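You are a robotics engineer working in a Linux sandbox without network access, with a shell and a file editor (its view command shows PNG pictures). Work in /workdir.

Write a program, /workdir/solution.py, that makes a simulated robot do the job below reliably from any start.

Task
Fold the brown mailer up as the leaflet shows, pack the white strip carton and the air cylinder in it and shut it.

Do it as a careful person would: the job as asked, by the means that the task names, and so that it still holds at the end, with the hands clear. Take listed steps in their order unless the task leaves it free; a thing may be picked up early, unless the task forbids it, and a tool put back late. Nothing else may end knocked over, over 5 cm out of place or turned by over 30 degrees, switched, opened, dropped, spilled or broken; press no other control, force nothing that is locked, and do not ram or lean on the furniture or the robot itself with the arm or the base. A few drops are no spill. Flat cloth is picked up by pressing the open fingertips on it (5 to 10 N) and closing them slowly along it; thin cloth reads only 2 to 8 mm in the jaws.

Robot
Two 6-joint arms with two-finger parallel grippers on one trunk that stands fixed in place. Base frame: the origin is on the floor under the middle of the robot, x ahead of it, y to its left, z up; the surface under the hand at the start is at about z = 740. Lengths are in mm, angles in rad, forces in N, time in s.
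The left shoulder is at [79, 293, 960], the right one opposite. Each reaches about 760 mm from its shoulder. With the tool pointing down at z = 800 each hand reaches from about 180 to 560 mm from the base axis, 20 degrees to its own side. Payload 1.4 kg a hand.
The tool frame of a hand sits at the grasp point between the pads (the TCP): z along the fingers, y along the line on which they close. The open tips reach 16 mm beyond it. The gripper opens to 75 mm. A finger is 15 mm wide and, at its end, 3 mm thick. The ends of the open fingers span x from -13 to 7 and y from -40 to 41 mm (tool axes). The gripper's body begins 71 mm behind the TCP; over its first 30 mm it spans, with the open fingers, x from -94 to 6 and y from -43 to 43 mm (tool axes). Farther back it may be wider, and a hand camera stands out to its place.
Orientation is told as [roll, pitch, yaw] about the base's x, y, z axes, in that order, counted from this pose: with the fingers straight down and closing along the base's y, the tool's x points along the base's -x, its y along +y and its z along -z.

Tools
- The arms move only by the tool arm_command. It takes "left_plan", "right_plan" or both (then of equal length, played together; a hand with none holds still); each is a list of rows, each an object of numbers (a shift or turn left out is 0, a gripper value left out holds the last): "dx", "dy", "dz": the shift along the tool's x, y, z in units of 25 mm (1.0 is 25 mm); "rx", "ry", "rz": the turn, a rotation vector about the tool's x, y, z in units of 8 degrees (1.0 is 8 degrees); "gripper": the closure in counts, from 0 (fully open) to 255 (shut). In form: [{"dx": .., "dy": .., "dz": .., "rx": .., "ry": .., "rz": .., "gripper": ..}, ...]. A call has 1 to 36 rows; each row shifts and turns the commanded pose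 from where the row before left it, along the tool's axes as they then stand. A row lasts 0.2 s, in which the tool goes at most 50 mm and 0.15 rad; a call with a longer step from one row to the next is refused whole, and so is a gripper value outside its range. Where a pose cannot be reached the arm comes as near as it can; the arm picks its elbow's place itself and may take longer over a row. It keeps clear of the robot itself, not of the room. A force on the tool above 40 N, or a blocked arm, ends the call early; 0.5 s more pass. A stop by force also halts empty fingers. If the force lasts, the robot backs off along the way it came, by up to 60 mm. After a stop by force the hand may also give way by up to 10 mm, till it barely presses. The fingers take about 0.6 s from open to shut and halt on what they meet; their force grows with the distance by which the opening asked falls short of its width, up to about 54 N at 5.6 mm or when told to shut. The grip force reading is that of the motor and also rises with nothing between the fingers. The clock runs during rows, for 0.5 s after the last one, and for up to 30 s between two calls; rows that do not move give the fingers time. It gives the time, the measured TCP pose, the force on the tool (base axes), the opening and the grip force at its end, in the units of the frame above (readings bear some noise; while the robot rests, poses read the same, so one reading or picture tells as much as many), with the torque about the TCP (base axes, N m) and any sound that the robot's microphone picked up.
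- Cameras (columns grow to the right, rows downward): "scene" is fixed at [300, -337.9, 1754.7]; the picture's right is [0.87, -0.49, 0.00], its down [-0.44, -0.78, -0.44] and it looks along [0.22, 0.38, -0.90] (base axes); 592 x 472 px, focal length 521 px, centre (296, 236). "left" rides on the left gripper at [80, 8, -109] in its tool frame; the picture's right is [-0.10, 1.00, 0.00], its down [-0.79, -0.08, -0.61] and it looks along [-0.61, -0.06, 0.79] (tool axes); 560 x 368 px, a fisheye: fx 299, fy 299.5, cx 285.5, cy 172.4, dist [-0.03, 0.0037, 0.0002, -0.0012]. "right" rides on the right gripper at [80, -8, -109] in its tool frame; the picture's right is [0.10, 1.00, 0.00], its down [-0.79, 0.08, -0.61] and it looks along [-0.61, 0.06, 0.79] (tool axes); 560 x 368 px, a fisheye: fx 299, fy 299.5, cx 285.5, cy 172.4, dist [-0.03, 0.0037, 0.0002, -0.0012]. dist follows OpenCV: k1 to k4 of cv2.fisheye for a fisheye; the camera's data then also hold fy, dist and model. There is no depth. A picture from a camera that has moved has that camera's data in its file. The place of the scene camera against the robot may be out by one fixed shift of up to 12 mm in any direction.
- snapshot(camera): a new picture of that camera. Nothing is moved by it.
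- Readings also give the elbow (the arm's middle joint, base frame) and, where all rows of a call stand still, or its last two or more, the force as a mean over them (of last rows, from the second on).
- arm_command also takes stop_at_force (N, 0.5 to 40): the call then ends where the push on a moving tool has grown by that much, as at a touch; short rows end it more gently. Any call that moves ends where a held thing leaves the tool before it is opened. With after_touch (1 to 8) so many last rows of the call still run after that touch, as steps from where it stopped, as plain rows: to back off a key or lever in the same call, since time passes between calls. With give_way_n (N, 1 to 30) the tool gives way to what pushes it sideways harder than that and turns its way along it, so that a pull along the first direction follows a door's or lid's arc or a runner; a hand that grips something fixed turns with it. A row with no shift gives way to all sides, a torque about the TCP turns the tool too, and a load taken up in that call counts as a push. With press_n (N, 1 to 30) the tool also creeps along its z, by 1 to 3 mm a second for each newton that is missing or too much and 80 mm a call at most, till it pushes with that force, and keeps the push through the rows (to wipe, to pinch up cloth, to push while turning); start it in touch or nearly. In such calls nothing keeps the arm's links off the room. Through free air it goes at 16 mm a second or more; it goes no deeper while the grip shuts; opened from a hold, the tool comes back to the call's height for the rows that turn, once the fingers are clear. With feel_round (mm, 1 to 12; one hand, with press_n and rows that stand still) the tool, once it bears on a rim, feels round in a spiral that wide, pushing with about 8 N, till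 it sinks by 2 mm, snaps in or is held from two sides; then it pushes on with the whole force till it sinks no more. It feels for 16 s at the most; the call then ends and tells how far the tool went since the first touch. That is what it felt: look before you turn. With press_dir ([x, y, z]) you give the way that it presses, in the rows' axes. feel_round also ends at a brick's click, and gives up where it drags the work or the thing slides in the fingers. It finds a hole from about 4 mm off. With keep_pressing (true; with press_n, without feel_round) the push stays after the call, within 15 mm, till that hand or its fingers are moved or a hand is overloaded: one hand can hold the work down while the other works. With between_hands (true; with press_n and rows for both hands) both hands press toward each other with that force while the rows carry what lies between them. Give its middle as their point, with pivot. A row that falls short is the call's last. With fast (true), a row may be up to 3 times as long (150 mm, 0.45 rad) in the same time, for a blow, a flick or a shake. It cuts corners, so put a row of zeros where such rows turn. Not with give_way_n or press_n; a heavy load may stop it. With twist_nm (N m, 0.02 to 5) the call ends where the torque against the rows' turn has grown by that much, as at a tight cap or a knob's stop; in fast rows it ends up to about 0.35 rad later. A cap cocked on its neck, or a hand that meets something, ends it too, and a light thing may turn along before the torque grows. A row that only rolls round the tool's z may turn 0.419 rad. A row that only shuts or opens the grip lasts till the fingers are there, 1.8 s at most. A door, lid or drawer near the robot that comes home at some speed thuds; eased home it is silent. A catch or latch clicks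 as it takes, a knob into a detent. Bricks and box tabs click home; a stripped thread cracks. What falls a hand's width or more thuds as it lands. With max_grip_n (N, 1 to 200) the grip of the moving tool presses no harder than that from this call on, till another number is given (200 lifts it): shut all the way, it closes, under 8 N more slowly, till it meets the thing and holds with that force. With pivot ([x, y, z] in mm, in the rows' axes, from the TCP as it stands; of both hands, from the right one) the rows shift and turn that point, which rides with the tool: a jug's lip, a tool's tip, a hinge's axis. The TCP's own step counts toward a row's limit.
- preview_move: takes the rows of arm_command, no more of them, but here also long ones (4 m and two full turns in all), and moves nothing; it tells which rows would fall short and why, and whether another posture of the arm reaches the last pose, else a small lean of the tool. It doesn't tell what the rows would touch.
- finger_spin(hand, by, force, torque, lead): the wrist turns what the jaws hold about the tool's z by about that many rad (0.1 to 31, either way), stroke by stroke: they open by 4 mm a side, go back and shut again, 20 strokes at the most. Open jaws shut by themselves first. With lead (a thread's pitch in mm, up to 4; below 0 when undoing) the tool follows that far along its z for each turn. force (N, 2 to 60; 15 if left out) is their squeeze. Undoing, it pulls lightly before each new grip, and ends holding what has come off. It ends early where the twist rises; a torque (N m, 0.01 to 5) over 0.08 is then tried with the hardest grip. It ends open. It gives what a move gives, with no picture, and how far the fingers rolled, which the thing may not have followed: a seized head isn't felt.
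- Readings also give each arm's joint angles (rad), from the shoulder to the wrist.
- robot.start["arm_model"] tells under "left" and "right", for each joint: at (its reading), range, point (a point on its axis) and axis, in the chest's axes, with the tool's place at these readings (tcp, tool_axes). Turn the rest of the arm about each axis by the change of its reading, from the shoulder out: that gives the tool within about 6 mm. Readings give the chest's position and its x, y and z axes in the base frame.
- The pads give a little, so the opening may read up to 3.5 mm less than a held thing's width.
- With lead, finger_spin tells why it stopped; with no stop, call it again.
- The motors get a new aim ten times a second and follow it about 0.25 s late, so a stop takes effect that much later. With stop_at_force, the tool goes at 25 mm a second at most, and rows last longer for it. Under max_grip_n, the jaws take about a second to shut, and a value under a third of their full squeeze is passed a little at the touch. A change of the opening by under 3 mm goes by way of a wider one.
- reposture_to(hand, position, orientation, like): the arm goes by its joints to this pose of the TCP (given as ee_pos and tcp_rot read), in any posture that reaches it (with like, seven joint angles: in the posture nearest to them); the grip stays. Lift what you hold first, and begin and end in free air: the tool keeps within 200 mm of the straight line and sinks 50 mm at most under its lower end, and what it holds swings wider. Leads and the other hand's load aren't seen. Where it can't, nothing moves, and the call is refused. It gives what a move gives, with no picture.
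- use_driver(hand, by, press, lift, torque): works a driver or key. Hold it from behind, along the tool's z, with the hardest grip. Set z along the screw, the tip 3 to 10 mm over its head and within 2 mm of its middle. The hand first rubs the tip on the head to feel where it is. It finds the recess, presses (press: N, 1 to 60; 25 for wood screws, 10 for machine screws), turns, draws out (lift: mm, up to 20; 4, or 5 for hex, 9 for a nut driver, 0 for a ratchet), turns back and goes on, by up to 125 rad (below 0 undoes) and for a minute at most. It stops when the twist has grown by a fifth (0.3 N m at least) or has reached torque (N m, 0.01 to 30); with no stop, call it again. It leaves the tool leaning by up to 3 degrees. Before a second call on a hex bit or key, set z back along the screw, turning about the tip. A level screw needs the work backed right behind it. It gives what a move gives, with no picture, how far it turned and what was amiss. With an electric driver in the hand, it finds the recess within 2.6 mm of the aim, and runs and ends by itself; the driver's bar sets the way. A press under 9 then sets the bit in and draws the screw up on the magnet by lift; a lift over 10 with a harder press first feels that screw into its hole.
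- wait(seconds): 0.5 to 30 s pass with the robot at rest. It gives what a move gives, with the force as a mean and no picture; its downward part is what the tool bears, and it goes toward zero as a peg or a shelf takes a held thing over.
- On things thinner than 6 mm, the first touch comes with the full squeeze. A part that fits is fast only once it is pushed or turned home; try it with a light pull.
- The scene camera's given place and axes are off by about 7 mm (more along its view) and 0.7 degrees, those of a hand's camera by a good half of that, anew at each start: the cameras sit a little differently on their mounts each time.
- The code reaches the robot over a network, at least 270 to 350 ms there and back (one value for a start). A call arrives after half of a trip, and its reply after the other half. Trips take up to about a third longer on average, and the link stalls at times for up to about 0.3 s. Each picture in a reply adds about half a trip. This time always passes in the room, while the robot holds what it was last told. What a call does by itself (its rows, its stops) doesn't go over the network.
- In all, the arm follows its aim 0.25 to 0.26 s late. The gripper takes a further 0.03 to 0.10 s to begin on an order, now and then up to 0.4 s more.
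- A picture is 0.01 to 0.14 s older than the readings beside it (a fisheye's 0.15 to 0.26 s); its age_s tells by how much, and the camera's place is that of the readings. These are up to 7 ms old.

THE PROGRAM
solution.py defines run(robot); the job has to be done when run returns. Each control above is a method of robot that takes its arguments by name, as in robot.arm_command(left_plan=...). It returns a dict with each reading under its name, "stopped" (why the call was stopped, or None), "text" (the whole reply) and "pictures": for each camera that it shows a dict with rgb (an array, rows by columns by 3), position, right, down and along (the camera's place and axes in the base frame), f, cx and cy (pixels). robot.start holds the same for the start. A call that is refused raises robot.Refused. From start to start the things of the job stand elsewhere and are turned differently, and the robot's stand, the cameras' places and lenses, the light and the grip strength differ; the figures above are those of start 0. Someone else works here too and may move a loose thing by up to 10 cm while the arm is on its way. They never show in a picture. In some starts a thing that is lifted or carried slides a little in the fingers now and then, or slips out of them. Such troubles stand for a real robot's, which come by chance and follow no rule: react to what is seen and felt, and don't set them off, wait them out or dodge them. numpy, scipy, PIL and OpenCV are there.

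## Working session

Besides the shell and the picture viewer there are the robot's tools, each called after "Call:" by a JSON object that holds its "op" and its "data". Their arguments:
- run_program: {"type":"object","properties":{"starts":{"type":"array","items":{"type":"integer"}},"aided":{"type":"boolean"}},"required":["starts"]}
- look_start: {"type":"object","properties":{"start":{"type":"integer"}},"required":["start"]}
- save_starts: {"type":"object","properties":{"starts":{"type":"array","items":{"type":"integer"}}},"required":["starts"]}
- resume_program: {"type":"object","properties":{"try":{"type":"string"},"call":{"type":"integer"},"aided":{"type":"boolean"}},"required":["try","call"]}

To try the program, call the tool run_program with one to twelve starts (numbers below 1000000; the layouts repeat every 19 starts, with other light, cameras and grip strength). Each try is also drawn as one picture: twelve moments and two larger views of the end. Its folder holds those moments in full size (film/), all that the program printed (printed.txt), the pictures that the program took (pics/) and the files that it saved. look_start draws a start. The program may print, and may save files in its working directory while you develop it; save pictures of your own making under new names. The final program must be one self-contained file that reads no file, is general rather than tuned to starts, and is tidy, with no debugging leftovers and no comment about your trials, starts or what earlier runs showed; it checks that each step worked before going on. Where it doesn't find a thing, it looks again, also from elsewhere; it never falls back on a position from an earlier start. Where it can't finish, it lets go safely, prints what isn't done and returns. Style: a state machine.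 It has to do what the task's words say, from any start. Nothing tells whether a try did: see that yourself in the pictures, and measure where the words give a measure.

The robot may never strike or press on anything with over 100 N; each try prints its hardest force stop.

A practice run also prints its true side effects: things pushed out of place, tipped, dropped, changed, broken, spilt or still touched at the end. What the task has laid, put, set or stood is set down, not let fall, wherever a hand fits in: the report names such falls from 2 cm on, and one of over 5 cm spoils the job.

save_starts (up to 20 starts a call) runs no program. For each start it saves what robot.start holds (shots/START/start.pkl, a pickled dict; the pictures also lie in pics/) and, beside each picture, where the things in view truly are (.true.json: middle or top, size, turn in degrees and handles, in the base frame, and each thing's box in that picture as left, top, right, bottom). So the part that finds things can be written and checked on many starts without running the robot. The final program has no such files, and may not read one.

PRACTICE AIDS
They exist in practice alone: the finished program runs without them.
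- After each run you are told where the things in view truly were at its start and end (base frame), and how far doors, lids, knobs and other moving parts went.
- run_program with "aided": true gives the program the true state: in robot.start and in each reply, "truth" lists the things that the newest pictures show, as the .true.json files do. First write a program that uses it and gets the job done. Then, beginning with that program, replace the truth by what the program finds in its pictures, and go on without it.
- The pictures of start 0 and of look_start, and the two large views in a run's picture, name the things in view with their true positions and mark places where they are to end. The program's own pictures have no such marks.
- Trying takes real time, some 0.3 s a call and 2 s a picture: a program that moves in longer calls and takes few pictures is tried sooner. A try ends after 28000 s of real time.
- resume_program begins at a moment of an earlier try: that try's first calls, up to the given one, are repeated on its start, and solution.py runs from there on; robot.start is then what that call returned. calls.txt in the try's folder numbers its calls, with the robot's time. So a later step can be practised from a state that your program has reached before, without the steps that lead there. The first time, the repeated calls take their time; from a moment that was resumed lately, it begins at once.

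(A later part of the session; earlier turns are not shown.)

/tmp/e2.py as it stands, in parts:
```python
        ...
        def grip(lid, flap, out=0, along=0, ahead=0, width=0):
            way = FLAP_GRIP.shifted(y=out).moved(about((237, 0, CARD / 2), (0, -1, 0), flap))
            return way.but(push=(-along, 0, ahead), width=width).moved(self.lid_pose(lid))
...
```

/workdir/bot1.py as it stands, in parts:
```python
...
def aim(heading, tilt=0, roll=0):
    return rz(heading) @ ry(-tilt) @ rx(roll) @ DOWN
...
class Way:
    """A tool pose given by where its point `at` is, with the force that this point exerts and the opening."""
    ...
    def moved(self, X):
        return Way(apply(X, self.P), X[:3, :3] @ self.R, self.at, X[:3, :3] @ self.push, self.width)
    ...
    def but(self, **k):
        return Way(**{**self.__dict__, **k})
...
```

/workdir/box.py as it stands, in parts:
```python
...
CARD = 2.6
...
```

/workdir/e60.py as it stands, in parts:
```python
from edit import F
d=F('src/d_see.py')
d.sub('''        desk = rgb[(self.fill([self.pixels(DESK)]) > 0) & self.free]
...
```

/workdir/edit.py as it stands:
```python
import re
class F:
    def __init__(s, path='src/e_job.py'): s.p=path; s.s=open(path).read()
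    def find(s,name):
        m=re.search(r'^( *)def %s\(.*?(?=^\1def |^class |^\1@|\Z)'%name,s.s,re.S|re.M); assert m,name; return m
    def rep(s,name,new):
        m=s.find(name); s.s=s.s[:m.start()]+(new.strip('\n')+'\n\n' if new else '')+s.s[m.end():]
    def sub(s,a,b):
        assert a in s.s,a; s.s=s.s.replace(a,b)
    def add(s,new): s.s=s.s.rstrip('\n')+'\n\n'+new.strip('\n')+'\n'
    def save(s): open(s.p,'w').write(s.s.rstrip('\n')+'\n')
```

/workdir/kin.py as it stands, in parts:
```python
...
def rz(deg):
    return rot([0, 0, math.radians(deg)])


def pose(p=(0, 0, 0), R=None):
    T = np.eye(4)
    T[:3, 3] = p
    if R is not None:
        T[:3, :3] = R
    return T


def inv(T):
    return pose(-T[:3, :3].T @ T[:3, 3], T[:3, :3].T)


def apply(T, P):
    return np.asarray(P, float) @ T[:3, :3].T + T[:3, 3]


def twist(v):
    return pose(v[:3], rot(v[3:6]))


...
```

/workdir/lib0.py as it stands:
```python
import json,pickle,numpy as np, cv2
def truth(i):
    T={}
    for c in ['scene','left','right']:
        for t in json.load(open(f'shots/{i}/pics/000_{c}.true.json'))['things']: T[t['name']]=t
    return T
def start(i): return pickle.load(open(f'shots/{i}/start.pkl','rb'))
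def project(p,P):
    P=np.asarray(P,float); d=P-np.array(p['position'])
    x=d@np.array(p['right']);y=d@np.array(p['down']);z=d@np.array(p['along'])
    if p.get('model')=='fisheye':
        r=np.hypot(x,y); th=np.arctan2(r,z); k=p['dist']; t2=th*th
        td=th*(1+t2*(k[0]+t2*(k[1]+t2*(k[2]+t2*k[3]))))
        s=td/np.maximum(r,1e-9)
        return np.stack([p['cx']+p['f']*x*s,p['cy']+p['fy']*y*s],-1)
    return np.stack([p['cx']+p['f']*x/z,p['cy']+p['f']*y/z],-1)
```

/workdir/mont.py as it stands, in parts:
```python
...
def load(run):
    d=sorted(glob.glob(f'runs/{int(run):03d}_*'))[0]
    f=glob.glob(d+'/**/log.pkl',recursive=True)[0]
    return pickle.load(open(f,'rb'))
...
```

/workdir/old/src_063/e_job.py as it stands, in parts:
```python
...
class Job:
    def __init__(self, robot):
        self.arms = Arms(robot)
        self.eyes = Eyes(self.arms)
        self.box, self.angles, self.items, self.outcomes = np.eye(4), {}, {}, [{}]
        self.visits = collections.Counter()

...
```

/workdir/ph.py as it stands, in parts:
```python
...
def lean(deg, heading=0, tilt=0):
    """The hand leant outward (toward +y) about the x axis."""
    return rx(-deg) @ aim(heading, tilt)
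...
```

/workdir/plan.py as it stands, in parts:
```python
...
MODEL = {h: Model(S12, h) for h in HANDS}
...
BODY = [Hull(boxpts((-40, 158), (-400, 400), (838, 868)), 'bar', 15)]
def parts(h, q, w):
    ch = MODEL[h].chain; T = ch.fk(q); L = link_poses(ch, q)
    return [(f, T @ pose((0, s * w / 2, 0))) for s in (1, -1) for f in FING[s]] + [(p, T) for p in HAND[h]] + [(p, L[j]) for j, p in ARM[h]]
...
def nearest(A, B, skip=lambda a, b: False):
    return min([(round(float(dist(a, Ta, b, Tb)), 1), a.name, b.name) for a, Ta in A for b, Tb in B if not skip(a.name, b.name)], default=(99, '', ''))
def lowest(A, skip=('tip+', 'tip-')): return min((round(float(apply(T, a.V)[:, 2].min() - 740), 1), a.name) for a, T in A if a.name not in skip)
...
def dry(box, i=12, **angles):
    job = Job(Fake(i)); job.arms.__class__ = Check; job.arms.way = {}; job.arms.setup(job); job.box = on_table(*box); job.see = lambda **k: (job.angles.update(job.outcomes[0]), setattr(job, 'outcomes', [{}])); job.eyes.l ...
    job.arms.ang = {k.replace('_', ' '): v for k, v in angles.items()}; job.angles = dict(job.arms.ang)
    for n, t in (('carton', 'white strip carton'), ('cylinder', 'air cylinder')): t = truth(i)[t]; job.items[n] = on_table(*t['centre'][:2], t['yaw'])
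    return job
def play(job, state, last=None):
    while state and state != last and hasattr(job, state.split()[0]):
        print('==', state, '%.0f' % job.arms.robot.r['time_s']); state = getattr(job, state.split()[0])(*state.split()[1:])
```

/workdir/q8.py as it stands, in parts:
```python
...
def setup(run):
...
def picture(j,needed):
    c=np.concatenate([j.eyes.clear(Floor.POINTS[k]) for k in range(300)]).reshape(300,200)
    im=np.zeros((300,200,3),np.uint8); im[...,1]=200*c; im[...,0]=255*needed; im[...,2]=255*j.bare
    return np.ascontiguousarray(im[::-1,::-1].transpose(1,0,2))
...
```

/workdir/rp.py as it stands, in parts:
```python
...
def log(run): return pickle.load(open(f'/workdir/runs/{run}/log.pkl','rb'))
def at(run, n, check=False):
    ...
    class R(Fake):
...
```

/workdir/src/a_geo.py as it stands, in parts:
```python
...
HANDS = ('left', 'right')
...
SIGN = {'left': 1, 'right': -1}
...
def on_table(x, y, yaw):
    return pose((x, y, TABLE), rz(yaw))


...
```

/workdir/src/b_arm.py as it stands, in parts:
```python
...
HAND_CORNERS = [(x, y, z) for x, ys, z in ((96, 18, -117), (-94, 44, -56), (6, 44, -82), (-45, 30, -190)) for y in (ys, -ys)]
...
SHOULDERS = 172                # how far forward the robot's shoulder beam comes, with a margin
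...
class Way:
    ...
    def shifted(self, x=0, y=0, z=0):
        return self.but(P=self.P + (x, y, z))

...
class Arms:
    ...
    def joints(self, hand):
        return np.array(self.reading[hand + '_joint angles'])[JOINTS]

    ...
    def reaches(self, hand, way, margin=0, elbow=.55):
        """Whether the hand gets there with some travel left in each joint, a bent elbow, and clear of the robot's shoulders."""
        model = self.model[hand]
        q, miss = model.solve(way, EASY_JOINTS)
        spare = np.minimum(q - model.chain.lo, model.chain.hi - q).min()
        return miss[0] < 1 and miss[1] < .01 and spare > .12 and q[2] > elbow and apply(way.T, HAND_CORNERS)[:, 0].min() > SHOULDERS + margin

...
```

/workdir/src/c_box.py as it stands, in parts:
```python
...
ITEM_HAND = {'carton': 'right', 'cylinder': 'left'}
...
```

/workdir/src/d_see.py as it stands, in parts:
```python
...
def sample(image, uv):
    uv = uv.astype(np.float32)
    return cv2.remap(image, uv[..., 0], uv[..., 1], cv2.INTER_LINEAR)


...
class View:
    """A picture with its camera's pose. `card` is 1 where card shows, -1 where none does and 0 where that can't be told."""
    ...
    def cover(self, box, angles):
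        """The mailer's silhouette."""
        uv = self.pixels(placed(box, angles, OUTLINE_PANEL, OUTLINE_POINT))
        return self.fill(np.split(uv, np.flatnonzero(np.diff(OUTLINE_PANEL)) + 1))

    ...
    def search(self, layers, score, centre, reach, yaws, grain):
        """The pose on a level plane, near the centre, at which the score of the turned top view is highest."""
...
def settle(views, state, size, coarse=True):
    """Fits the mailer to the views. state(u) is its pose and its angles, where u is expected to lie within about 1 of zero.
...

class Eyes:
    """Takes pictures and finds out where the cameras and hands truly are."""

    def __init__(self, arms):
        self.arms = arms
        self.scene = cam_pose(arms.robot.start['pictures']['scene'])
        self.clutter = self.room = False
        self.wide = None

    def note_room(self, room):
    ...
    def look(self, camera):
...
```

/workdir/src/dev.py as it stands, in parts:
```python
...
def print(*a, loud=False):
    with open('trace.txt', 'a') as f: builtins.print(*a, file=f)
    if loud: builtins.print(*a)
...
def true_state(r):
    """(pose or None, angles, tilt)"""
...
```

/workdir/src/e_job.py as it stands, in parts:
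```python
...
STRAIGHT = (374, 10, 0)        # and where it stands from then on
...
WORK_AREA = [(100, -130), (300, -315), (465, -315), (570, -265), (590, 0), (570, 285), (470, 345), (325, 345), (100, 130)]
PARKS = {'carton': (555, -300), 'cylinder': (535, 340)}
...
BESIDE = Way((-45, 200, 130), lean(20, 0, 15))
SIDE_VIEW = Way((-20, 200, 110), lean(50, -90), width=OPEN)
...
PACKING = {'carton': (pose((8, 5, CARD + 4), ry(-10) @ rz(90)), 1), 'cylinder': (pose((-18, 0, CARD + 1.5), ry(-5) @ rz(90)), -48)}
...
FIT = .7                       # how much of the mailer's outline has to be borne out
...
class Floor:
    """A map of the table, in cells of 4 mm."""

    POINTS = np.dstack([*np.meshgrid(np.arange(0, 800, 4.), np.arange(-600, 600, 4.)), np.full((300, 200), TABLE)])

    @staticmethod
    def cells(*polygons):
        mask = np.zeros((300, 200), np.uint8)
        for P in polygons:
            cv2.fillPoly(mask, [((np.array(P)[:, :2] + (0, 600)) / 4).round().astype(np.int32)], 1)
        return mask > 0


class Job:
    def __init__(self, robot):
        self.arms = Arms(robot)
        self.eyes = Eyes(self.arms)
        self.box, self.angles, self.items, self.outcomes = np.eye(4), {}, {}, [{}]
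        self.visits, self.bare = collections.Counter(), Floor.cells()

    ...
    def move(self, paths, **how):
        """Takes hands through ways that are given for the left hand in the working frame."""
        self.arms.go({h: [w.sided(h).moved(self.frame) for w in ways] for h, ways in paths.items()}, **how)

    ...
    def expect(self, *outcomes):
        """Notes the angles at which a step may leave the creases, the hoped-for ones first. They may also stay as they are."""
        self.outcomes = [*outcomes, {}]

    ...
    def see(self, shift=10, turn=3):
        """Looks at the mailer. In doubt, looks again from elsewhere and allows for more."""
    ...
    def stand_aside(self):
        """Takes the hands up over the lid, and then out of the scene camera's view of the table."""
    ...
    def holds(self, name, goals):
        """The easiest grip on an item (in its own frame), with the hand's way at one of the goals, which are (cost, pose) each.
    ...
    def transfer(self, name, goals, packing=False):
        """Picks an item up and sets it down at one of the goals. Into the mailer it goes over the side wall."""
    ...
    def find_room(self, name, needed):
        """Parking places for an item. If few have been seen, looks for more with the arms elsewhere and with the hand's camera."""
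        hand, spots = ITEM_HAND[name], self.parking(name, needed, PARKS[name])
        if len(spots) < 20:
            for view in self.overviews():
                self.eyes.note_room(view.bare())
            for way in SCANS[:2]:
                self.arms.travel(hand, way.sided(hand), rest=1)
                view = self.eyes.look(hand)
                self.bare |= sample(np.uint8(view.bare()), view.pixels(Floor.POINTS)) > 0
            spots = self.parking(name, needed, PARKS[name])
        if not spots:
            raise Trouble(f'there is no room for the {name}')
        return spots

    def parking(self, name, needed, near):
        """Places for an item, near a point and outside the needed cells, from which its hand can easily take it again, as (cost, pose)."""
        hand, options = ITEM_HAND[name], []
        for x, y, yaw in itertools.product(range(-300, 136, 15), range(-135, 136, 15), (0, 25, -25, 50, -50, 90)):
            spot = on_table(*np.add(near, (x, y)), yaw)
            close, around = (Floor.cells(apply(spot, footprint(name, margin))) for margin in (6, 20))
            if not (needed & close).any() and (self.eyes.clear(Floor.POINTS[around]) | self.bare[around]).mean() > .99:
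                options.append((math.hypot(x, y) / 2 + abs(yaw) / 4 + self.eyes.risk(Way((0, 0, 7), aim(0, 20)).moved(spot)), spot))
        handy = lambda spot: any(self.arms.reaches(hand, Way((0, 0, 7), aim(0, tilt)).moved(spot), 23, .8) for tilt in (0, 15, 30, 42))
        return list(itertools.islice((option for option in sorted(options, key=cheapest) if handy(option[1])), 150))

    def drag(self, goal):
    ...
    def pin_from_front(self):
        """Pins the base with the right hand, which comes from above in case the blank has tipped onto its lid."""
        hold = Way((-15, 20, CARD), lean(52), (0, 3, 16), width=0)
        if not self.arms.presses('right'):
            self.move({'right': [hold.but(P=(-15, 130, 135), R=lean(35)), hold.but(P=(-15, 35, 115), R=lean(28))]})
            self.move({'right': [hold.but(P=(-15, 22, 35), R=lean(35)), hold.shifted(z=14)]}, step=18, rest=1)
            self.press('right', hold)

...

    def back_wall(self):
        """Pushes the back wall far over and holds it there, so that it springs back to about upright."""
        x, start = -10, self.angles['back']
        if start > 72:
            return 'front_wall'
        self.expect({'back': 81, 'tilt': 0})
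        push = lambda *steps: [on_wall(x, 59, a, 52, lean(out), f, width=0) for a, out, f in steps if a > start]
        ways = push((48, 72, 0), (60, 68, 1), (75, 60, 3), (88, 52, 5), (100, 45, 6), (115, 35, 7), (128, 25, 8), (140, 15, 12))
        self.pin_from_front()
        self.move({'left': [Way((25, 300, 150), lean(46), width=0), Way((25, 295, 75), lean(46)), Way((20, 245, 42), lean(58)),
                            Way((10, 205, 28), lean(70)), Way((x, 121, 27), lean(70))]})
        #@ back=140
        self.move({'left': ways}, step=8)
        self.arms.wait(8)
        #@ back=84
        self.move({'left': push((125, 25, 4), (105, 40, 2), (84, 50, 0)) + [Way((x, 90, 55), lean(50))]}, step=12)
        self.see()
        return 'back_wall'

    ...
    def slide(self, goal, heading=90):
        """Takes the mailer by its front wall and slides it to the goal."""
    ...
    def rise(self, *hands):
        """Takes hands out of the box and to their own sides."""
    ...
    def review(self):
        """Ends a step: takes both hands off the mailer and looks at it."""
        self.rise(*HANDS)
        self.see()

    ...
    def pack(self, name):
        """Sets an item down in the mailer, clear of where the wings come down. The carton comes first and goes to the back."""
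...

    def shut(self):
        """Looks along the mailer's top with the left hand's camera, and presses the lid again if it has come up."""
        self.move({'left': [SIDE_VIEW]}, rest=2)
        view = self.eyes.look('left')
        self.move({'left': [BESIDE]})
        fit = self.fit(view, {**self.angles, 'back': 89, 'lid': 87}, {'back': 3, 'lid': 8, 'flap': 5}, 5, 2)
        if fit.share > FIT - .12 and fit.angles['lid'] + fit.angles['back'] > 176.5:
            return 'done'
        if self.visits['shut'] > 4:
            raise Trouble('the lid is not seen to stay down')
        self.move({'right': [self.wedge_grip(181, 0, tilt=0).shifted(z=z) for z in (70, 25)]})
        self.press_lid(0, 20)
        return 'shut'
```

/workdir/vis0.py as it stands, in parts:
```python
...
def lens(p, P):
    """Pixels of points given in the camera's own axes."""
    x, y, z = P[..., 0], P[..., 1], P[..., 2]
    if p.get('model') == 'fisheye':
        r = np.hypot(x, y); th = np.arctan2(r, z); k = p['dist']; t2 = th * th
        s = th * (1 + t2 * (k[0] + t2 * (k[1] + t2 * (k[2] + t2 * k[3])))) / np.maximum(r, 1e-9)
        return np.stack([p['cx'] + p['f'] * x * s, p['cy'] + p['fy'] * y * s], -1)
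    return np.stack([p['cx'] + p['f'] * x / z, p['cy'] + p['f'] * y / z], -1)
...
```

View /workdir/pics/m.png

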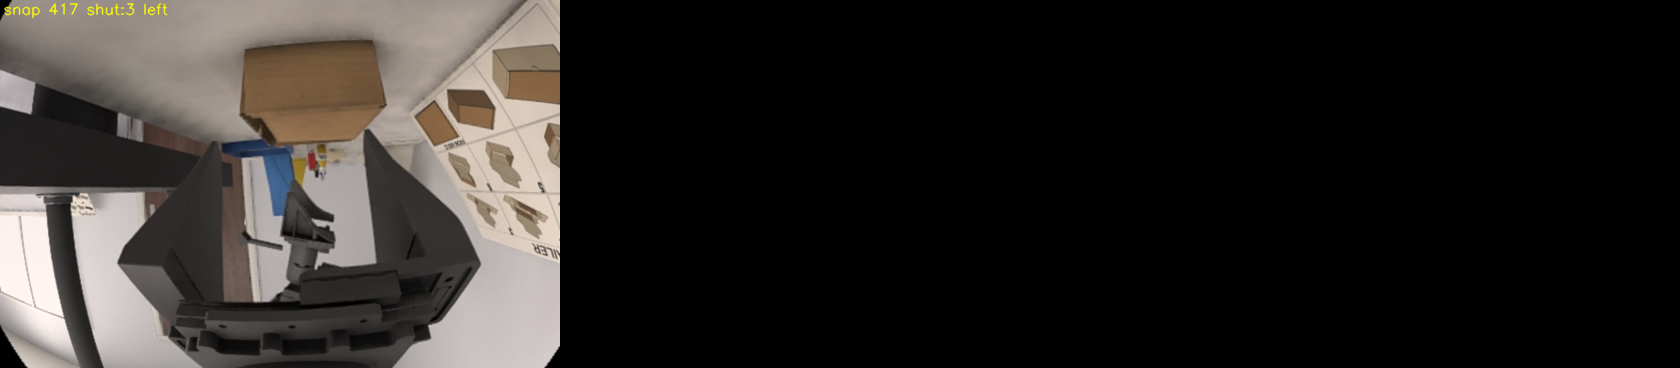

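```bash
cd /workdir && cat > sh1.py <<'EOF'
from rp import *
import os
out=[]
for d in sorted(glob.glob('runs/06[1-6]_*')):
    if not os.path.exists(d+'/log.pkl') or 'shut:3' not in open(d+'/trace.txt').read(): continue
    run=d[5:]; L=log(run)
    for k in [k for k,l in enumerate(L) if l[0].startswith('snap') and 'shut:' in l[0]][:3]:
        j=at(run,k); v=j.eyes.look('left'); A={}
        for l in L[k-12:k+1]: A.update(SOL.true_state(l[1])[1])
        for l in L[k:k+3]+L[k-60:k][::-1]:
            if 'back' in SOL.true_state(l[1])[1]: A['back']=SOL.true_state(l[1])[1]['back']; break
        out.append((run,k,v,j.box,j.angles,A))
pickle.dump([(r,k,v.picture,v.T,b,a,A) for r,k,v,b,a,A in out],open('shut.pkl','wb')); print(len(out))
EOF
python3 sh1.py; cat > sh2.py <<'EOF'
from plan import *
for r,k,pic,T,box,ang,A in pickle.load(open('shut.pkl','rb')):
    v=View(pic,T,[]); o=[]
    for sig,lid in (((5,5,1e-3,1e-5,1e-5,.035),87),((5,5,4,.02,.02,.035),87),((5,5,4,.02,.02,.035),90)):
        st=lambda u:(box@twist(u[:6]*sig),{**ang,'back':89+3*u[6],'lid':lid+8*u[7]-3*u[6],'flap':84+5*u[8],'front':84+2*u[9]})
        u,_,share=settle([v],st,10); a=st(u)[1]; o.append('%.2f %.1f'%(share,a['back']+a['lid']))
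    print(r,k,'true %.0f'%(A.get('back',0)+A.get('lid',0)),*o,sep=' | ')
EOF
python3 sh2.py
```

```text
42
061_start100 | 432 | true 182 | 0.90 179.3 | 0.90 179.3 | 0.90 179.3
061_start101 | 405 | true 182 | 0.88 178.6 | 0.91 179.1 | 0.91 179.1
061_start106 | 409 | true 182 | 0.86 179.1 | 0.88 179.1 | 0.88 179.1
061_start108 | 413 | true 182 | 0.89 178.5 | 0.91 178.8 | 0.91 178.8
061_start110 | 393 | true 182 | 0.76 178.1 | 0.81 178.7 | 0.82 178.7
061_start111 | 409 | true 182 | 0.90 179.4 | 0.92 179.2 | 0.92 179.3
061_start112 | 388 | true 182 | 0.88 180.3 | 0.99 179.0 | 0.99 179.0
061_start113 | 466 | true 182 | 0.91 179.0 | 0.91 179.1 | 0.91 179.2
061_start98 | 420 | true 182 | 0.88 178.9 | 0.91 178.9 | 0.91 179.0
061_start99 | 424 | true 182 | 0.94 179.2 | 0.96 178.8 | 0.96 178.8
062_start114 | 393 | true 182 | 0.88 177.8 | 0.91 178.6 | 0.92 178.6
062_start115 | 392 | true 182 | 0.91 178.9 | 0.92 179.2 | 0.92 179.2
062_start116 | 405 | true 182 | 0.92 179.4 | 0.92 178.1 | 0.91 178.1
062_start117 | 417 | true 182 | 0.93 178.5 | 0.92 179.0 | 0.93 179.0
062_start119 | 425 | true 182 | 0.81 179.8 | 0.83 179.2 | 0.83 179.2
062_start121 | 396 | true 182 | 0.95 178.9 | 0.91 178.8 | 0.92 179.0
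062_start124 | 415 | true 182 | 0.75 179.9 | 0.77 178.3 | 0.77 178.3
062_start125 | 400 | true 182 | 0.83 179.0 | 0.83 179.1 | 0.83 179.1
062_start126 | 417 | true 182 | 0.89 178.1 | 0.92 178.9 | 0.92 178.9
063_start128 | 416 | true 182 | 0.87 179.3 | 0.92 179.0 | 0.92 179.0
063_start129 | 414 | true 182 | 0.94 179.3 | 0.94 179.0 | 0.94 179.1
063_start131 | 369 | true 182 | 0.93 179.7 | 0.98 178.8 | 0.98 178.8
064_start148 | 409 | true 182 | 0.94 179.4 | 0.96 179.0 | 0.96 179.0
064_start149 | 414 | true 182 | 0.91 179.0 | 0.93 179.2 | 0.94 179.2
064_start150 | 395 | true 182 | 0.92 179.8 | 0.97 178.9 | 0.96 178.9
064_start152 | 416 | true 182 | 0.85 178.0 | 0.93 178.9 | 0.92 178.9
064_start153 | 413 | true 182 | 0.90 178.9 | 0.89 179.1 | 0.89 179.1
064_start154 | 419 | true 182 | 0.94 178.2 | 0.99 179.0 | 0.99 179.1
064_start156 | 421 | true 182 | 0.73 176.6 | 0.91 178.9 | 0.91 178.9
065_start157 | 412 | true 182 | 0.93 177.9 | 0.97 178.9 | 0.97 178.9
065_start158 | 423 | true 182 | 0.92 178.6 | 0.92 178.8 | 0.92 178.8
066_start161 | 419 | true 182 | 0.83 178.3 | 0.80 179.1 | 0.80 179.2
066_start175 | 417 | true 182 | 0.74 175.8 | 0.93 178.8 | 0.93 178.8
066_start175 | 427 | true 182 | 0.73 175.5 | 0.92 178.8 | 0.93 178.8
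066_start175 | 437 | true 182 | 0.73 175.7 | 0.91 178.8 | 0.91 178.8
066_start176 | 453 | true 182 | 0.87 179.4 | 0.87 179.3 | 0.87 179.3
066_start177 | 424 | true 182 | 0.91 178.8 | 0.93 179.0 | 0.94 179.0
066_start180 | 408 | true 182 | 0.77 178.0 | 0.76 178.5 | 0.76 178.6
066_start181 | 440 | true 182 | 0.77 179.1 | 0.80 179.0 | 0.79 179.1
066_start182 | 447 | true 182 | 0.94 180.0 | 0.99 179.0 | 0.99 179.0
066_start185 | 427 | true 182 | 0.91 179.5 | 0.88 179.3 | 0.89 179.3
066_start186 | 446 | true 182 | 0.95 178.6 | 0.82 178.4 | 0.94 179.1
```

```bash
cd /workdir && sed -i "s#runs/06\[1-6\]_\*#runs/0[56][0-9]_*#; s#    run=d\[5:\]; L=log(run)#    if d[5:8]>'060': continue\n    run=d[5:]; L=log(run)#" sh1.py && python3 sh1.py && python3 sh2.py | grep -v "true 182"; sed -n '/^def twist/,/^def /p' src/a_geo.py; grep -n "^HAND_EDGES\|^HAND_CORNERS\|^SHOULDERS" -A1 src/*.py | cut -c1-200
```

```text
def twist(v):
    return pose(v[:3], rot(v[3:6]))


def about(point, axis, deg):
src/b_arm.py:9:HAND_CORNERS = [(x, y, z) for x, ys, z in ((96, 18, -117), (-94, 44, -56), (6, 44, -82), (-45, 30, -190)) for y in (ys, -ys)]
src/b_arm.py:10:HAND_EDGES = np.vstack([np.linspace(a, b, 12) for a, b in (((-8, 0, 16), (-94, 0, -56)), ((6, 0, 16), (6, 0, -82)))])
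src/b_arm.py:11:SHOULDERS = 172                # how far forward the robot's shoulder beam comes, with a margin
src/b_arm.py-12-GIVE = 1 / np.array([80, 80, 80, 10, 10, 10.0]) + [.001, .001, .001, .009, .009, .009]    # rad per N mTraceback (most recent call last):
  File "/workdir/sh1.py", line 5, in <module>
    if not os.path.exists(d+'/log.pkl') or 'shut:3' not in open(d+'/trace.txt').read(): continue
                                                           ~~~~^^^^^^^^^^^^^^^^
FileNotFoundError: [Errno 2] No such file or directory: 'runs/050_start12/trace.txt'
```

```bash
cd /workdir && sed -i "s#if not os.path.exists(d+'/log.pkl') or#if not os.path.exists(d+'/log.pkl') or not os.path.exists(d+'/trace.txt') or#" sh1.py && python3 sh1.py && python3 sh2.py | grep -v "true 182"
```

```text
6
```

```bash
cd /workdir && cat > e67.py <<'EOF'
from edit import F
import re
f=F(); d=F('src/d_see.py')
m=re.search(r'class Floor:.*?(?=class Job)',f.s,re.S); floor=m[0]; f.s=f.s.replace(floor,'')
floor=floor.rstrip('\n')+'''

    @staticmethod
    def at(cells, P):
        return sample(cells, (P[None, :, :2] + (0, 600)) / 4)[0]


'''
d.sub('class Eyes:',floor+'class Eyes:')
d.sub('''        self.wide = None
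''','''        self.wide, self.floor = None, np.float32(Floor.cells())
''')
d.rep('clear','''
    def note_floor(self, view):
        """Adds the parts of the table that a hand's camera shows to be bare."""
        bare = (self.floor > 0) | (sample(np.uint8(view.bare()), view.pixels(Floor.POINTS)) > 0)
        self.floor = cv2.distanceTransform(np.uint8(bare), cv2.DIST_L2, 3)

    def clear(self, P, margin=0):
        """Whether a camera has seen past these points, and so many of the scene camera's pixels round them."""
        pixels = lens(self.arms.robot.start['pictures']['scene'], apply(inv(self.scene), P))
        return np.maximum(sample(self.wide, pixels[None])[0], Floor.at(self.floor, P)) > margin + .5
''')
d.save()
f.sub("self.visits, self.bare = collections.Counter(), Floor.cells()","self.visits = collections.Counter()")
f.sub('''                view = self.eyes.look(hand)
                self.bare |= sample(np.uint8(view.bare()), view.pixels(Floor.POINTS)) > 0
''','''                self.eyes.note_floor(self.eyes.look(hand))
''')
f.sub("(self.eyes.clear(Floor.POINTS[around]) | self.bare[around]).mean()","self.eyes.clear(Floor.POINTS[around]).mean()")
f.sub('''        handy = lambda spot: any(self.arms.reaches(hand, Way((0, 0, 7), aim(0, tilt)).moved(spot), 23, .8) for tilt in (0, 15, 30, 42))
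        return list(itertools.islice((option for option in sorted(options, key=cheapest) if handy(option[1])), 150))
''','''        return list(itertools.islice((option for option in sorted(options, key=cheapest) if self.handy(hand, option[1])), 150))

    def handy(self, hand, spot):
        """Whether a hand reaches an item at this spot with ease, and beside the mailer as that will stand."""
        ways = [Way((0, 0, 7), aim(0, tilt)).moved(spot) for tilt in (0, 15, 30, 42)]
        return any(np.abs(apply(way.T, HAND_CORNERS)[:, 1] - STRAIGHT[1]).min() > 185 and self.arms.reaches(hand, way, 23, .8) for way in ways)
''')
f.sub("if len(spots) < 20:","if len(spots) < 20 or spots[0][0] > 110:")
f.sub("If few have been seen,","If no good ones have been seen,")
f.sub('''    def back_wall(self):''','''    def draw_forward(self, far):
        """Slides the pinned blank away from the robot under the right hand's fingertips."""
        tip = Way((-15, 20, CARD), lean(10), push=(0, 0, -7), width=0)
        self.move({'right': [tip, tip.but(push=(3.5, 0, -7)), tip.but(push=(3.5, 0, -7)).shifted(x=far), tip.shifted(x=far)]}, step=10)
        self.box = pose((far, 0, 0)) @ self.box
        self.move({'right': [tip.but(push=(0, 0, 0)), tip.but(P=(-15, 30, 115), push=(0, 0, 0))]}, step=15)
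        self.pin_from_front()
        self.expect({'back': 25})
        self.see(shift=25, turn=6)

    def back_wall(self):''')
f.sub('''            return 'front_wall'
        self.expect({'back': 81, 'tilt': 0})
''','''            return 'front_wall'
        room = apply(self.box, (211, 145, 0))[0] - SHOULDERS
        if room < 0 and self.visits['back_wall'] < 4:
            self.pin_from_front()
            self.draw_forward(15 - room)
            return 'back_wall'
        self.expect({'back': 81, 'tilt': 0})
''')
f.sub('''"""Pushes the back wall far over and holds it there, so that it springs back to about upright."""''',
'''"""Pushes the back wall far over and holds it there, so that it springs back to about upright.

        The lid's near wing has to rise past the robot's shoulders.
        """''')
f.sub('''    def shut(self):
        """Looks along the mailer's top with the left hand's camera, and presses the lid again if it has come up."""
        self.move({'left': [SIDE_VIEW]}, rest=2)
        view = self.eyes.look('left')
        self.move({'left': [BESIDE]})
        fit = self.fit(view, {**self.angles, 'back': 89, 'lid': 87}, {'back': 3, 'lid': 8, 'flap': 5}, 5, 2)
        if fit.share > FIT - .12 and fit.angles['lid'] + fit.angles['back'] > 176.5:
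            return 'done'
''','''    def lid_is_down(self):
        """Looks along the mailer's top with the left hand's camera, whose own pose is fitted along."""
        self.move({'left': [SIDE_VIEW]}, rest=2)
        view = self.eyes.look('left')
        self.move({'left': [BESIDE]})
        def state(u):
            back, lid, flap, front = (89, 176, 84, 84) + u[6:] * (3, 8, 5, 2)
            box = self.box @ twist(u[:6] * (5, 5, 4, .02, .02, .035))
            return box, {**self.angles, 'back': back, 'lid': lid - back, 'flap': flap, 'front': front}
        u, _, share = settle([view], state, 10)
        angles = state(u)[1]
        #% print('   lid %.2f %.1f' % (share, angles['back'] + angles['lid']))
        return share > FIT - .12 and angles['back'] + angles['lid'] > 177

    def shut(self):
        """Presses the lid again if it has come up."""
        if self.lid_is_down():
            return 'done'
''')
f.save()
EOF
python3 e67.py; cat > sh3.py <<'EOF'
from plan import *
for r,k,pic,T,box,ang,A in pickle.load(open('shut.pkl','rb'))[:3]:
  v=View(pic,T,[]); o=[]
  for true in (165,172,175,177,179):
    c=v.cover(box@twist(np.array([3,-4,2,.02,-.02,.02])),{**ang,'back':88,'lid':true-88,'flap':80,'front':83})>0
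    rgb=np.full(pic['rgb'].shape,170,np.uint8); rgb[c]=(150,110,70); w=View({**pic,'rgb':cv2.GaussianBlur(rgb,(0,0),1)},T,[])
    st=lambda u:(box@twist(u[:6]*(5,5,4,.02,.02,.035)),{**ang,'back':89+3*u[6],'lid':87+8*u[7]-3*u[6],'flap':84+5*u[8],'front':84+2*u[9]})
    u,_,share=settle([w],st,10); a=st(u)[1]; o.append('%d: %.2f %.1f'%(true,share,a['back']+a['lid']))
  print(r,*o,sep=' | ')
EOF
python3 sh3.py; sed -i 's/255\*j.bare/255*(j.eyes.floor>0)/; s/    for v in hv: j.bare.*/    for v in hv: j.eyes.note_floor(v)/' q8.py; python3 q8.py 066_start163 | cut -c1-300; cat q4.py; sed -n '/^def dry/,$p' plan.py
```

```text
060_start76 | 165: 0.98 165.6 | 172: 0.97 173.3 | 175: 0.95 175.9 | 177: 0.94 178.4 | 179: 0.99 179.0
060_start77 | 165: 0.98 166.0 | 172: 0.95 173.9 | 175: 0.96 176.4 | 177: 0.97 177.4 | 179: 0.98 179.2
060_start78 | 165: 0.99 165.8 | 172: 0.99 173.9 | 175: 0.97 176.2 | 177: 0.96 178.2 | 179: 0.99 178.9
carton 150 [(32, [585.0, -345.0], 0), (33, [555.0, -345.0], 0), (35, [570.0, -360.0], 0), (35, [585.0, -345.0], 25), (37, [570.0, -360.0], -25), (38, [600.0, -360.0], 0), (39, [615.0, -345.0], 0), (39, [585.0, -360.0], 0), (39, [600.0, -345.0], 25), (39, [570.0, -375.0], 0), (40, [585.0, -360.0], 25
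cylinder 115 [(41, [595.0, 310.0], -25), (48, [610.0, 310.0], -25), (55, [625.0, 310.0], -25), (57, [625.0, 295.0], -25), (58, [580.0, 325.0], -25), (60, [580.0, 340.0], 0), (61, [640.0, 310.0], 0), (62, [640.0, 310.0], -25), (62, [610.0, 325.0], 0), (63, [595.0, 325.0], -50), (63, [640.0, 295.0], -
"""dry run of clear_table and turn_blank from a logged survey"""
from rp import *
for run in sys.argv[1:]:
    L=log(run); k=[k for k,l in enumerate(L) if l[0].startswith('snap') and 'scene' in l[1]['pictures'] and l[2]['G'] is not None][0]
    j=at(run,k,True); j.eyes.clutter=clutter(run); v=j.eyes.look('scene'); j.overview=lambda: v
    for n in ITEMS: j.find(n)
    print('#',run,j.box[:2,3],round(yaw_of(j.box)),{n:(T[:2,3].round().tolist(),round(yaw_of(T))) for n,T in j.items.items()})
    j.find=lambda n: None; j.look_at=lambda name,*a,**k: j.items[name]; j.arms.fake_width={'right':45,'left':32}; j.see=lambda **k: None
    j.arms.obs=[o for o in OBS if o[0].name in ('board','leaflet','leaflet2')]
    j.arms.quiet=True; m0=j.arms.missed
    def missed(h,miss):
        if miss[0]>3 or miss[1]>.1: print('  miss',h,np.round(miss,2).tolist(),j.arms.frames[-1][0] if j.arms.frames else '')
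    j.arms.missed=missed; ch=j.carrying_height; j.carrying_height=lambda n,a,b: (z:=ch(n,a,b), print('   height',n,z))[0]
    try:
        play(j,'clear_table','turn_blank'); print('  ->',{n:(T[:2,3].round().tolist(),round(yaw_of(T))) for n,T in j.items.items()})
        n=0
        while j.turn_blank()=='turn_blank' and n<10: n+=1
        print('  drags',n,'t=%.0f'%j.arms.robot.r['time_s'])
        j.angles.update({'left outer':90}); j.box=on_table(*STRAIGHT)
        j.angles.update({'front':84,'back':84,'lid':6,**{f'{h} {p}':a for h in HANDS for p,a in (('outer',90),('top',80),('inner',100),('front ear',90),('back ear',90))}}); j.arms.ang=dict(j.angles); j.arms.quiet=True; j.stand_aside(); j.arms.quiet=False; j.arms.obs=[]
        for n in ITEMS: print('  ',n,j.holds(n,[(0,j.box@PACKING[n][0])])[0]); j.pack(n)
    except Trouble as t: print('  TROUBLE',t)
def dry(box, i=12, **angles):
    job = Job(Fake(i)); job.arms.__class__ = Check; job.arms.way = {}; job.arms.setup(job); job.box = on_table(*box); job.see = lambda **k: (job.angles.update(job.outcomes[0]), setattr(job, 'outcomes', [{}])); job.eyes.look = lambda c: None; job.eyes.clear = lambda P, m=0: np.ones(len(P), bool); job.check_pinch = lambda h: None; job.look_at = lambda name, *a, **k: job.items[name]
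    job.arms.ang = {k.replace('_', ' '): v for k, v in angles.items()}; job.angles = dict(job.arms.ang)
    for n, t in (('carton', 'white strip carton'), ('cylinder', 'air cylinder')): t = truth(i)[t]; job.items[n] = on_table(*t['centre'][:2], t['yaw'])
    return job
def play(job, state, last=None):
    while state and state != last and hasattr(job, state.split()[0]):
        print('==', state, '%.0f' % job.arms.robot.r['time_s']); state = getattr(job, state.split()[0])(*state.split()[1:])
```

```bash
cd /workdir && sed -i "s/angles\['lid'\] > 177$/angles['lid'] > 177.5/" src/e_job.py && cat > p10.py <<'EOF'
from rp import *
for M in ((322,-44,96.6),(332,-46,99)):
    j=dry(M,back=18,lid=7,front=14); j.arms.quiet=True; j.arms.obs=[]
    j.move({'left':[Way((10, 320, 160), lean(46))]}); j.pin_from_front(); j.arms.quiet=False
    print('#',M); play(j,'back_wall','ears right'); print(j.box[:2,3])
EOF
python3 p10.py | cut -c1-170 | head -60
```

```text
# (322, -44, 96.6)
== back_wall 11
 8  24.7 pin_from_:6  r-box=1(body/front)
== back_wall 25
 9  28.0 back_wall:17 l-box=-24(motor/flap) r-box=1(body/front) l-jump=0.33
10  32.5 back_wall:20 l-box=-13(body/lid) r-box=-6(yawmotor/flap)
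11  43.8 back_wall:23 r-box=1(body/front)
== back_wall 44
== front_wall 44
12  49.5 front_wal:10 r-box=5(body/front) cam-cam=159(left)
15  58.8 front_wal:15 hands=19(body/finger+) l-box=6(finger-/front)
16  70.1 front_wal:18 hands=23(body/finger+)
17  76.2 front_wal:19 cam-cam=139(left)
== front_wall 76
== turn_back 76
18  78.9 slide:4      cam-cam=139(left)
19  80.2 slide:5      cam-cam=139(left)
20  83.5 slide:10     cam-cam=139(left)
21  84.8 slide:12     cam-cam=139(left)
22  88.9 slide:13     cam-cam=139(left)
== turn_back 89
23  93.4 slide:4      cam-cam=139(left)
24  94.7 slide:5      cam-cam=139(left)
25  98.0 slide:10     cam-cam=139(left)
26  99.3 slide:12     cam-cam=139(left)
27 103.4 slide:13     cam-cam=139(left)
== turn_back 103
[374.  10.]
# (332, -46, 99)
== back_wall 11
 4  14.5 draw_forw:3  cam-cam=180(left)
 5  17.4 draw_forw:5  cam-cam=180(left)
 6  19.7 pin_from_:4  cam-cam=180(left)
 7  22.4 pin_from_:5  cam-cam=180(left)
 8  24.7 pin_from_:6  r-box=1(body/front) cam-cam=180(left)
== back_wall 25
 9  28.0 back_wall:17 l-box=-24(motor/flap) r-box=1(body/front) l-jump=0.33
10  32.5 back_wall:20 l-box=-13(body/lid) r-box=-4(body/lid)
11  43.8 back_wall:23 r-box=1(body/front)
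== back_wall 44
== front_wall 44
12  49.5 front_wal:10 r-box=5(body/front) cam-cam=160(left)
15  58.8 front_wal:15 hands=19(body/finger+) l-box=6(finger-/front)
16  70.1 front_wal:18 hands=23(body/finger+)
17  76.2 front_wal:19 cam-cam=133(left)
== front_wall 76
== turn_back 76
18  78.9 slide:4      cam-cam=133(left)
19  80.2 slide:5      cam-cam=133(left)
20  83.5 slide:10     cam-cam=133(left)
21  84.8 slide:12     cam-cam=133(left)
22  88.9 slide:13     cam-cam=133(left)
== turn_back 89
23  93.4 slide:4      cam-cam=133(left)
24  94.7 slide:5      cam-cam=133(left)
25  98.0 slide:10     cam-cam=133(left)
26  99.3 slide:12     cam-cam=133(left)
27 103.4 slide:13     cam-cam=133(left)
== turn_back 103
[374.  10.]
```

```bash
cd /workdir && sed -i 's/j.overview=lambda: v/j.overviews=lambda: iter([v]); j.eyes.note_floor=lambda v: print("   FLOOR"); j.eyes.look=lambda c: v/' q4.py && (timeout 560 python3 q4.py 066_start161 066_start175 066_start176 066_start177 066_start179 066_start181 066_start182 066_start185 066_start186 > o1.txt 2>&1 & timeout 560 python3 q4.py 064_start148 064_start149 064_start150 064_start152 064_start153 064_start154 063_start131 062_start117 062_start126 061_start108 061_start113 > o2.txt 2>&1; wait); cat o1.txt o2.txt | grep "^#\|->\|TROUBLE\|FLOOR\|Error\|^   c" | sed 's/^\(# [^ ]*\).*/\1/' | tr '\n' ' ' | sed 's/#/\n/g; s/  */ /g; s/\.0//g'| cut -c1-200
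```

```text
 066_start161 -> {'carton': ([585, -300], 25), 'cylinder': ([498, 394], -35)} carton 15.610810271562638 cylinder 0 
 066_start175 -> {'carton': ([555, -315], 25), 'cylinder': ([520, 355], -25)} carton 30 cylinder 0 
 066_start176 -> {'carton': ([510, -330], 25), 'cylinder': ([535, 340], -25)} carton 0 cylinder 0 
 066_start177 FLOOR FLOOR -> {'carton': ([540, -315], 25), 'cylinder': ([520, 400], -25)} carton 54.15229441506959 cylinder 19.45175588702474 
 066_start179 -> {'carton': ([684, -250], -177), 'cylinder': ([621, 228], 60)} carton 30 cylinder inf TROUBLE the cylinder lies out of reach 
 066_start181 -> {'carton': ([675, -405], 0), 'cylinder': ([640, 265], 0)} carton 42 cylinder 30 
 066_start182 -> {'carton': ([461, -416], 128), 'cylinder': ([640, 265], 0)} carton 58.64809390108422 cylinder 30 
 066_start185 -> {'carton': ([682, -388], 52), 'cylinder': ([640, 295], 0)} carton 84.64330533286285 cylinder 30 
 066_start186 -> {'carton': ([540, -315], 25), 'cylinder': ([580, 355], 0)} carton 19.296187802168447 cylinder 37.20987595328323 
 064_start148 -> {'carton': ([555, -315], 25), 'cylinder': ([505, 370], -25)} carton 17.148093901084223 cylinder 28.200000000000003 
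 064_start149 -> {'carton': ([555, -315], 25), 'cylinder': ([565, 325], -25)} carton 15 cylinder 40 
 064_start150 -> {'carton': ([450, -400], 137), 'cylinder': ([565, 325], -25)} carton 6.6 cylinder 40 
 064_start152 -> {'carton': ([615, -315], 0), 'cylinder': ([550, 364], 108)} carton 42.11081027156264 cylinder 0 
 064_start153 -> {'carton': ([555, -375], 0), 'cylinder': ([565, 325], -25)} carton 15 cylinder 30.688591785722622 
 064_start154 -> {'carton': ([540, -315], 25), 'cylinder': ([535, 340], -25)} carton 15 cylinder 28.200000000000003 
 063_start131 -> {'carton': ([451, -399], 137), 'cylinder': ([565, 325], -50)} carton 0 cylinder 49.91083467661771 
 062_start117 -> {'carton': ([570, -315], 25), 'cylinder': ([535, 385], 90)} carton 15 cylinder 0 
 062_start126 -> {'carton': ([555, -315], 25), 'cylinder': ([535, 340], -25)} carton 15 cylinder 15 
 061_start108 -> {'carton': ([555, -315], 25), 'cylinder': ([225, 341], -95)} carton 15 cylinder 69.14739015706208 
 061_start113 -> {'carton': ([609, -345], -3), 'cylinder': ([535, 340], -25)} carton 30 cylinder 28.200000000000003 
```

```bash
cd /workdir && grep -h "item cylinder" runs/065_start160/trace.txt runs/06*_start{84,103,122,141}/trace.txt 2>/dev/null | cut -c1-70; cat > q9.py <<'EOF'
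from q8 import *
j,views,hv,needed=setup(sys.argv[1]); n='cylinder'
spots=j.parking(n,needed,PARKS[n]); h=j.holds(n,spots); print('flat',h.cost, h.grip and h.grip.R.round(2).tolist(), [j.handy('left',j.items[n]@pose(R=rz(a))) for a in (0,180)])
j.angles.update({'left outer':90})
for x in (374,400):
    j.box=on_table(x,10,0); print(x,j.holds(n,spots).cost,j.holds(n,[(0,j.box@PACKING[n][0])]).cost)
EOF
python3 q9.py 066_start179
```

```text
   item cylinder 0.91 (612,228,60) err(-9.3,1.5,0.5)
   item cylinder 0.89 (613,231,-120) err(-12.3,1.4,0.5)
   item cylinder 0.88 (536,337,-24) err(-11.5,-3.8,0.0)
   item cylinder 0.86 (353,14,-89) err(-9.8,-2.0,0.0)
   item cylinder 0.90 (608,225,58) err(-9.8,1.2,-0.6)
   item cylinder 0.90 (611,226,-122) err(-11.6,2.9,-0.6)
   item cylinder 0.89 (536,334,157) err(-11.4,-4.3,-0.1)
   item cylinder 0.87 (378,30,-85) err(-8.7,-1.0,0.4)
   item cylinder 0.88 (618,233,60) err(-10.1,2.1,0.6)
   item cylinder 0.87 (616,234,-120) err(-10.1,0.4,0.6)
   item cylinder 0.88 (608,231,63) err(-10.2,2.3,-0.4)
   item cylinder 0.89 (607,232,-117) err(-10.2,1.0,-0.4)
   item cylinder 0.89 (536,338,156) err(-10.8,-1.7,-0.9)
   item cylinder 0.90 (621,302,156) err(-12.3,0.8,-0.9)
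   item cylinder 0.87 (619,305,-24) err(-9.3,-0.2,-0.9)
   item cylinder 0.87 (377,29,-86) err(-10.4,-1.2,0.1)
flat 134.22486132852822 [[-0.87, 0.0, 0.5], [-0.17, 0.94, -0.3], [-0.47, -0.34, -0.81]] [False, False]
374 inf inf
400 inf inf
```

```bash
cd /workdir && cat > e68.py <<'EOF'
from edit import F
f=F()
f.sub("(570, -265), (590, 0), (570, 285),","(570, -265), (575, -205), (790, -205), (790, 235), (574, 235), (570, 285),")
f.rep('bring_near','''
    def bring_near(self, name, goals):
        """Parks an item anew if it can't be taken well with the grip that the goals need. Tells whether it did.

        If the mailer is in the hand's way even for that, it is slid to the other side first.
        """
        cost = self.holds(name, goals).cost
        if cost < 80:
            return False
        spots = self.parking(name, Floor.cells(WORK_AREA), PARKS[name])
        easiest = self.holds(name, spots).cost
        if min(cost, easiest) == math.inf:
            self.find(name)
            self.slide(pose((0, -75 * SIGN[ITEM_HAND[name]], 0)) @ on_table(*STRAIGHT))
            self.review()
        elif easiest + 20 > cost or self.visits[f'pack {name}'] > 3 and cost < math.inf:
            return False
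        self.transfer(name, spots)
        return True
''')
f.sub('''            self.bring_near(name, goals)
''','''            if self.bring_near(name, goals):
                return f'pack {name}'
''')
f.save()
EOF
python3 e68.py; cat > p11.py <<'EOF'
from rp import *
A={'front':84,'back':84,'lid':6,**{f'{h} {p}':a for h in HANDS for p,a in (('outer',90),('top',80),('inner',100),('front ear',90),('back ear',90))}}
for name,x,y,yaw in (('cylinder',621,228,60),('cylinder',675,192,24),('carton',640,-200,-40)):
    j=dry((395,10,0)); j.angles=dict(A); j.arms.ang=dict(A); j.arms.quiet=True; j.rise(*HANDS); j.arms.quiet=False; j.arms.obs=[]
    j.find=lambda n: j.stand_aside()
    j.arms.fake_width={'right':45,'left':32}; j.items[name]=on_table(x,y,yaw); j.look_at=lambda name,*a,**k: j.items[name]
    print('#',name,x,y,yaw)
    try: j.pack(name); print(j.box[:2,3],j.items[name][:2,3]); j.pack(name); print(j.box[:2,3],j.items[name][:2,3])
    except Trouble as t: print(t)
EOF
timeout 500 python3 p11.py | cut -c1-150 | awk '!/^ *[0-9]+ +[0-9.]+ / || /=-/ || /MISS/'; timeout 300 python3 q4.py 066_start179 066_start182 | grep "^#\|->\|TROUBLE\|FLOOR\|Error\|^   c"
```

```text
# cylinder 621 228 60
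[395.  10.] [490. 370.]
18  42.5 set_down:4   l-box=-1(finger-/front)
[395.  10.] [377.  10.]
# cylinder 675 192 24
[374. -65.] [535. 340.]
37  97.6 set_down:4   l-box=-2(finger-/front)
[374.  10.] [356.  10.]
# carton 640 -200 -40
[374.  85.] [ 555. -315.]
[374.  10.] [382.  15.]
# 066_start179 [386.  -59.5] 5 {'carton': ([684.0, -250.0], -177), 'cylinder': ([621.0, 228.0], 60)}
  -> {'carton': ([684.0, -250.0], -177), 'cylinder': ([640.0, 310.0], 0)}
   carton 30.0
   cylinder 38.535778767865544
# 066_start182 [434.  -58.1] -29 {'carton': ([461.0, -416.0], 128), 'cylinder': ([458.0, 250.0], 15)}
  -> {'carton': ([461.0, -416.0], 128), 'cylinder': ([655.0, 265.0], 0)}
   carton 58.64809390108422
   cylinder 30.0
```

```bash
cd /workdir && grep -B3 "^TROUBLE" runs/066_start176/trace.txt runs/066_start185/trace.txt -h | cut -c1-200; python3 - <<'EOF'
from rp import *
for run,n in (('066_start176',100),('066_start185',57)):
    L=log(run)
    for k in (n-1,n):
        r=L[k][1]; print(k,r['left_ee_pos'],r['left_joint angles'],r['left_force'],r['left_moment'],r['left_elbow'],r['stopped'])
    j=at(run,n); q=j.arms.joints('left'); P=parts('left',q,50); print(nearest([p for p in P if p[0].name!='upper'],[(BODY[0],np.eye(4))]),lowest(P), MODEL['left'].chain.lo, MODEL['left'].chain.hi)
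EOF
```

```text
98 take_edge:25 l(308,0,45)d(-1,1,1)F(-2,3,1)w0 B=0 flap=1 lid=6
99 scoop:3 l(303,0,4)d(3,-0,-0)F(-1,3,3)w56
100 scoop:4 l(278,0,4)d(8,-3,-1)F(-0,0,-0)w56 M(341,-59,91.1 t0 z1) B=1 stopped: stopped in row 4 (left hand): the force on the tool passed its limit at 40 N (the readings are from after the 
TROUBLE 100 crease_back a move was cut short (stopped in row 4 (left hand): the force on the tool passed its limit at 40 N ( [('crease_back', 1408), ('take_edge', 1390), ('scoop', 1357)]
--
55 drag:18 l(185,115,3)d(-5,0,0)F(-1,0,5)w0 r(-90,-127,3)d(0,-3,-0)F(2,0,1)w0 M(374,-16,15.7 t0 z1)
56 drag:22 l(185,115,3)d(-5,-0,1)F(1,-0,5)w0 r(-90,-127,3)d(0,-3,-1)F(2,0,4)w0 M(374,-16,15.7)
57 drag:23 l(37,192,3)d(10,-1,-2)F(-1,0,0)w0 r(-1,-172,3)d(-11,1,0)F(1,0,2)w0 M(370,-26,45.4) stopped: stopped in row 13 (left hand): the force on the tool passed its limit at 40 N (the readings are f
TROUBLE 57 turn_blank a move was cut short (stopped in row 13 (left hand): the force on the tool passed its limit at 40 N  [('turn_blank', 1340), ('drag', 1323), ('go', 371)]
99 [332.5, 247.9, 775.8] [-0.269, 0.74, 0.0, 2.051, 0.621, 0.653, -0.365] [-3.0, -0.9, 2.8] [0.07, -0.07, -0.05] [251.4, 353.1, 1154.3] None
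100 [335.5, 227.6, 776.5] [-0.206, 0.719, 0.0, 2.089, 0.522, 0.634, -0.264] [-0.1, -0.1, -0.5] [0.03, 0.03, -0.02] [250.6, 343.2, 1159.7] stopped in row 4 (left hand): the force on the tool passed its limit at 40 N (the readings are from after the stop); the commanded pose is now the measured one
(40.0, 'body', 'bar') (16.3, 'finger+') [-2.6 -1.5  0.  -1.5  0.  -2.1] [3.  2.1 3.1 1.5 3.1 2.1]
56 [511.1, 139.3, 763.3] [0.314, 0.86, 0.0, 1.485, 0.445, 1.529, 0.152] [1.4, 0.2, 5.2] [0.0, 0.05, 0.05] [269.0, 229.9, 1133.2] None
57 [365.9, 174.7, 756.5] [0.349, 0.668, 0.0, 1.881, 0.576, 1.534, 0.159] [-0.6, 0.1, 0.1] [0.04, 0.0, -0.02] [230.9, 237.4, 1166.8] stopped in row 13 (left hand): the force on the tool passed its limit at 40 N (the readings are from after the stop); the commanded pose is now the measured one
(40.0, 'body', 'bar') (31.3, 'finger+') [-2.6 -1.5  0.  -1.5  0.  -2.1] [3.  2.1 3.1 1.5 3.1 2.1]
```

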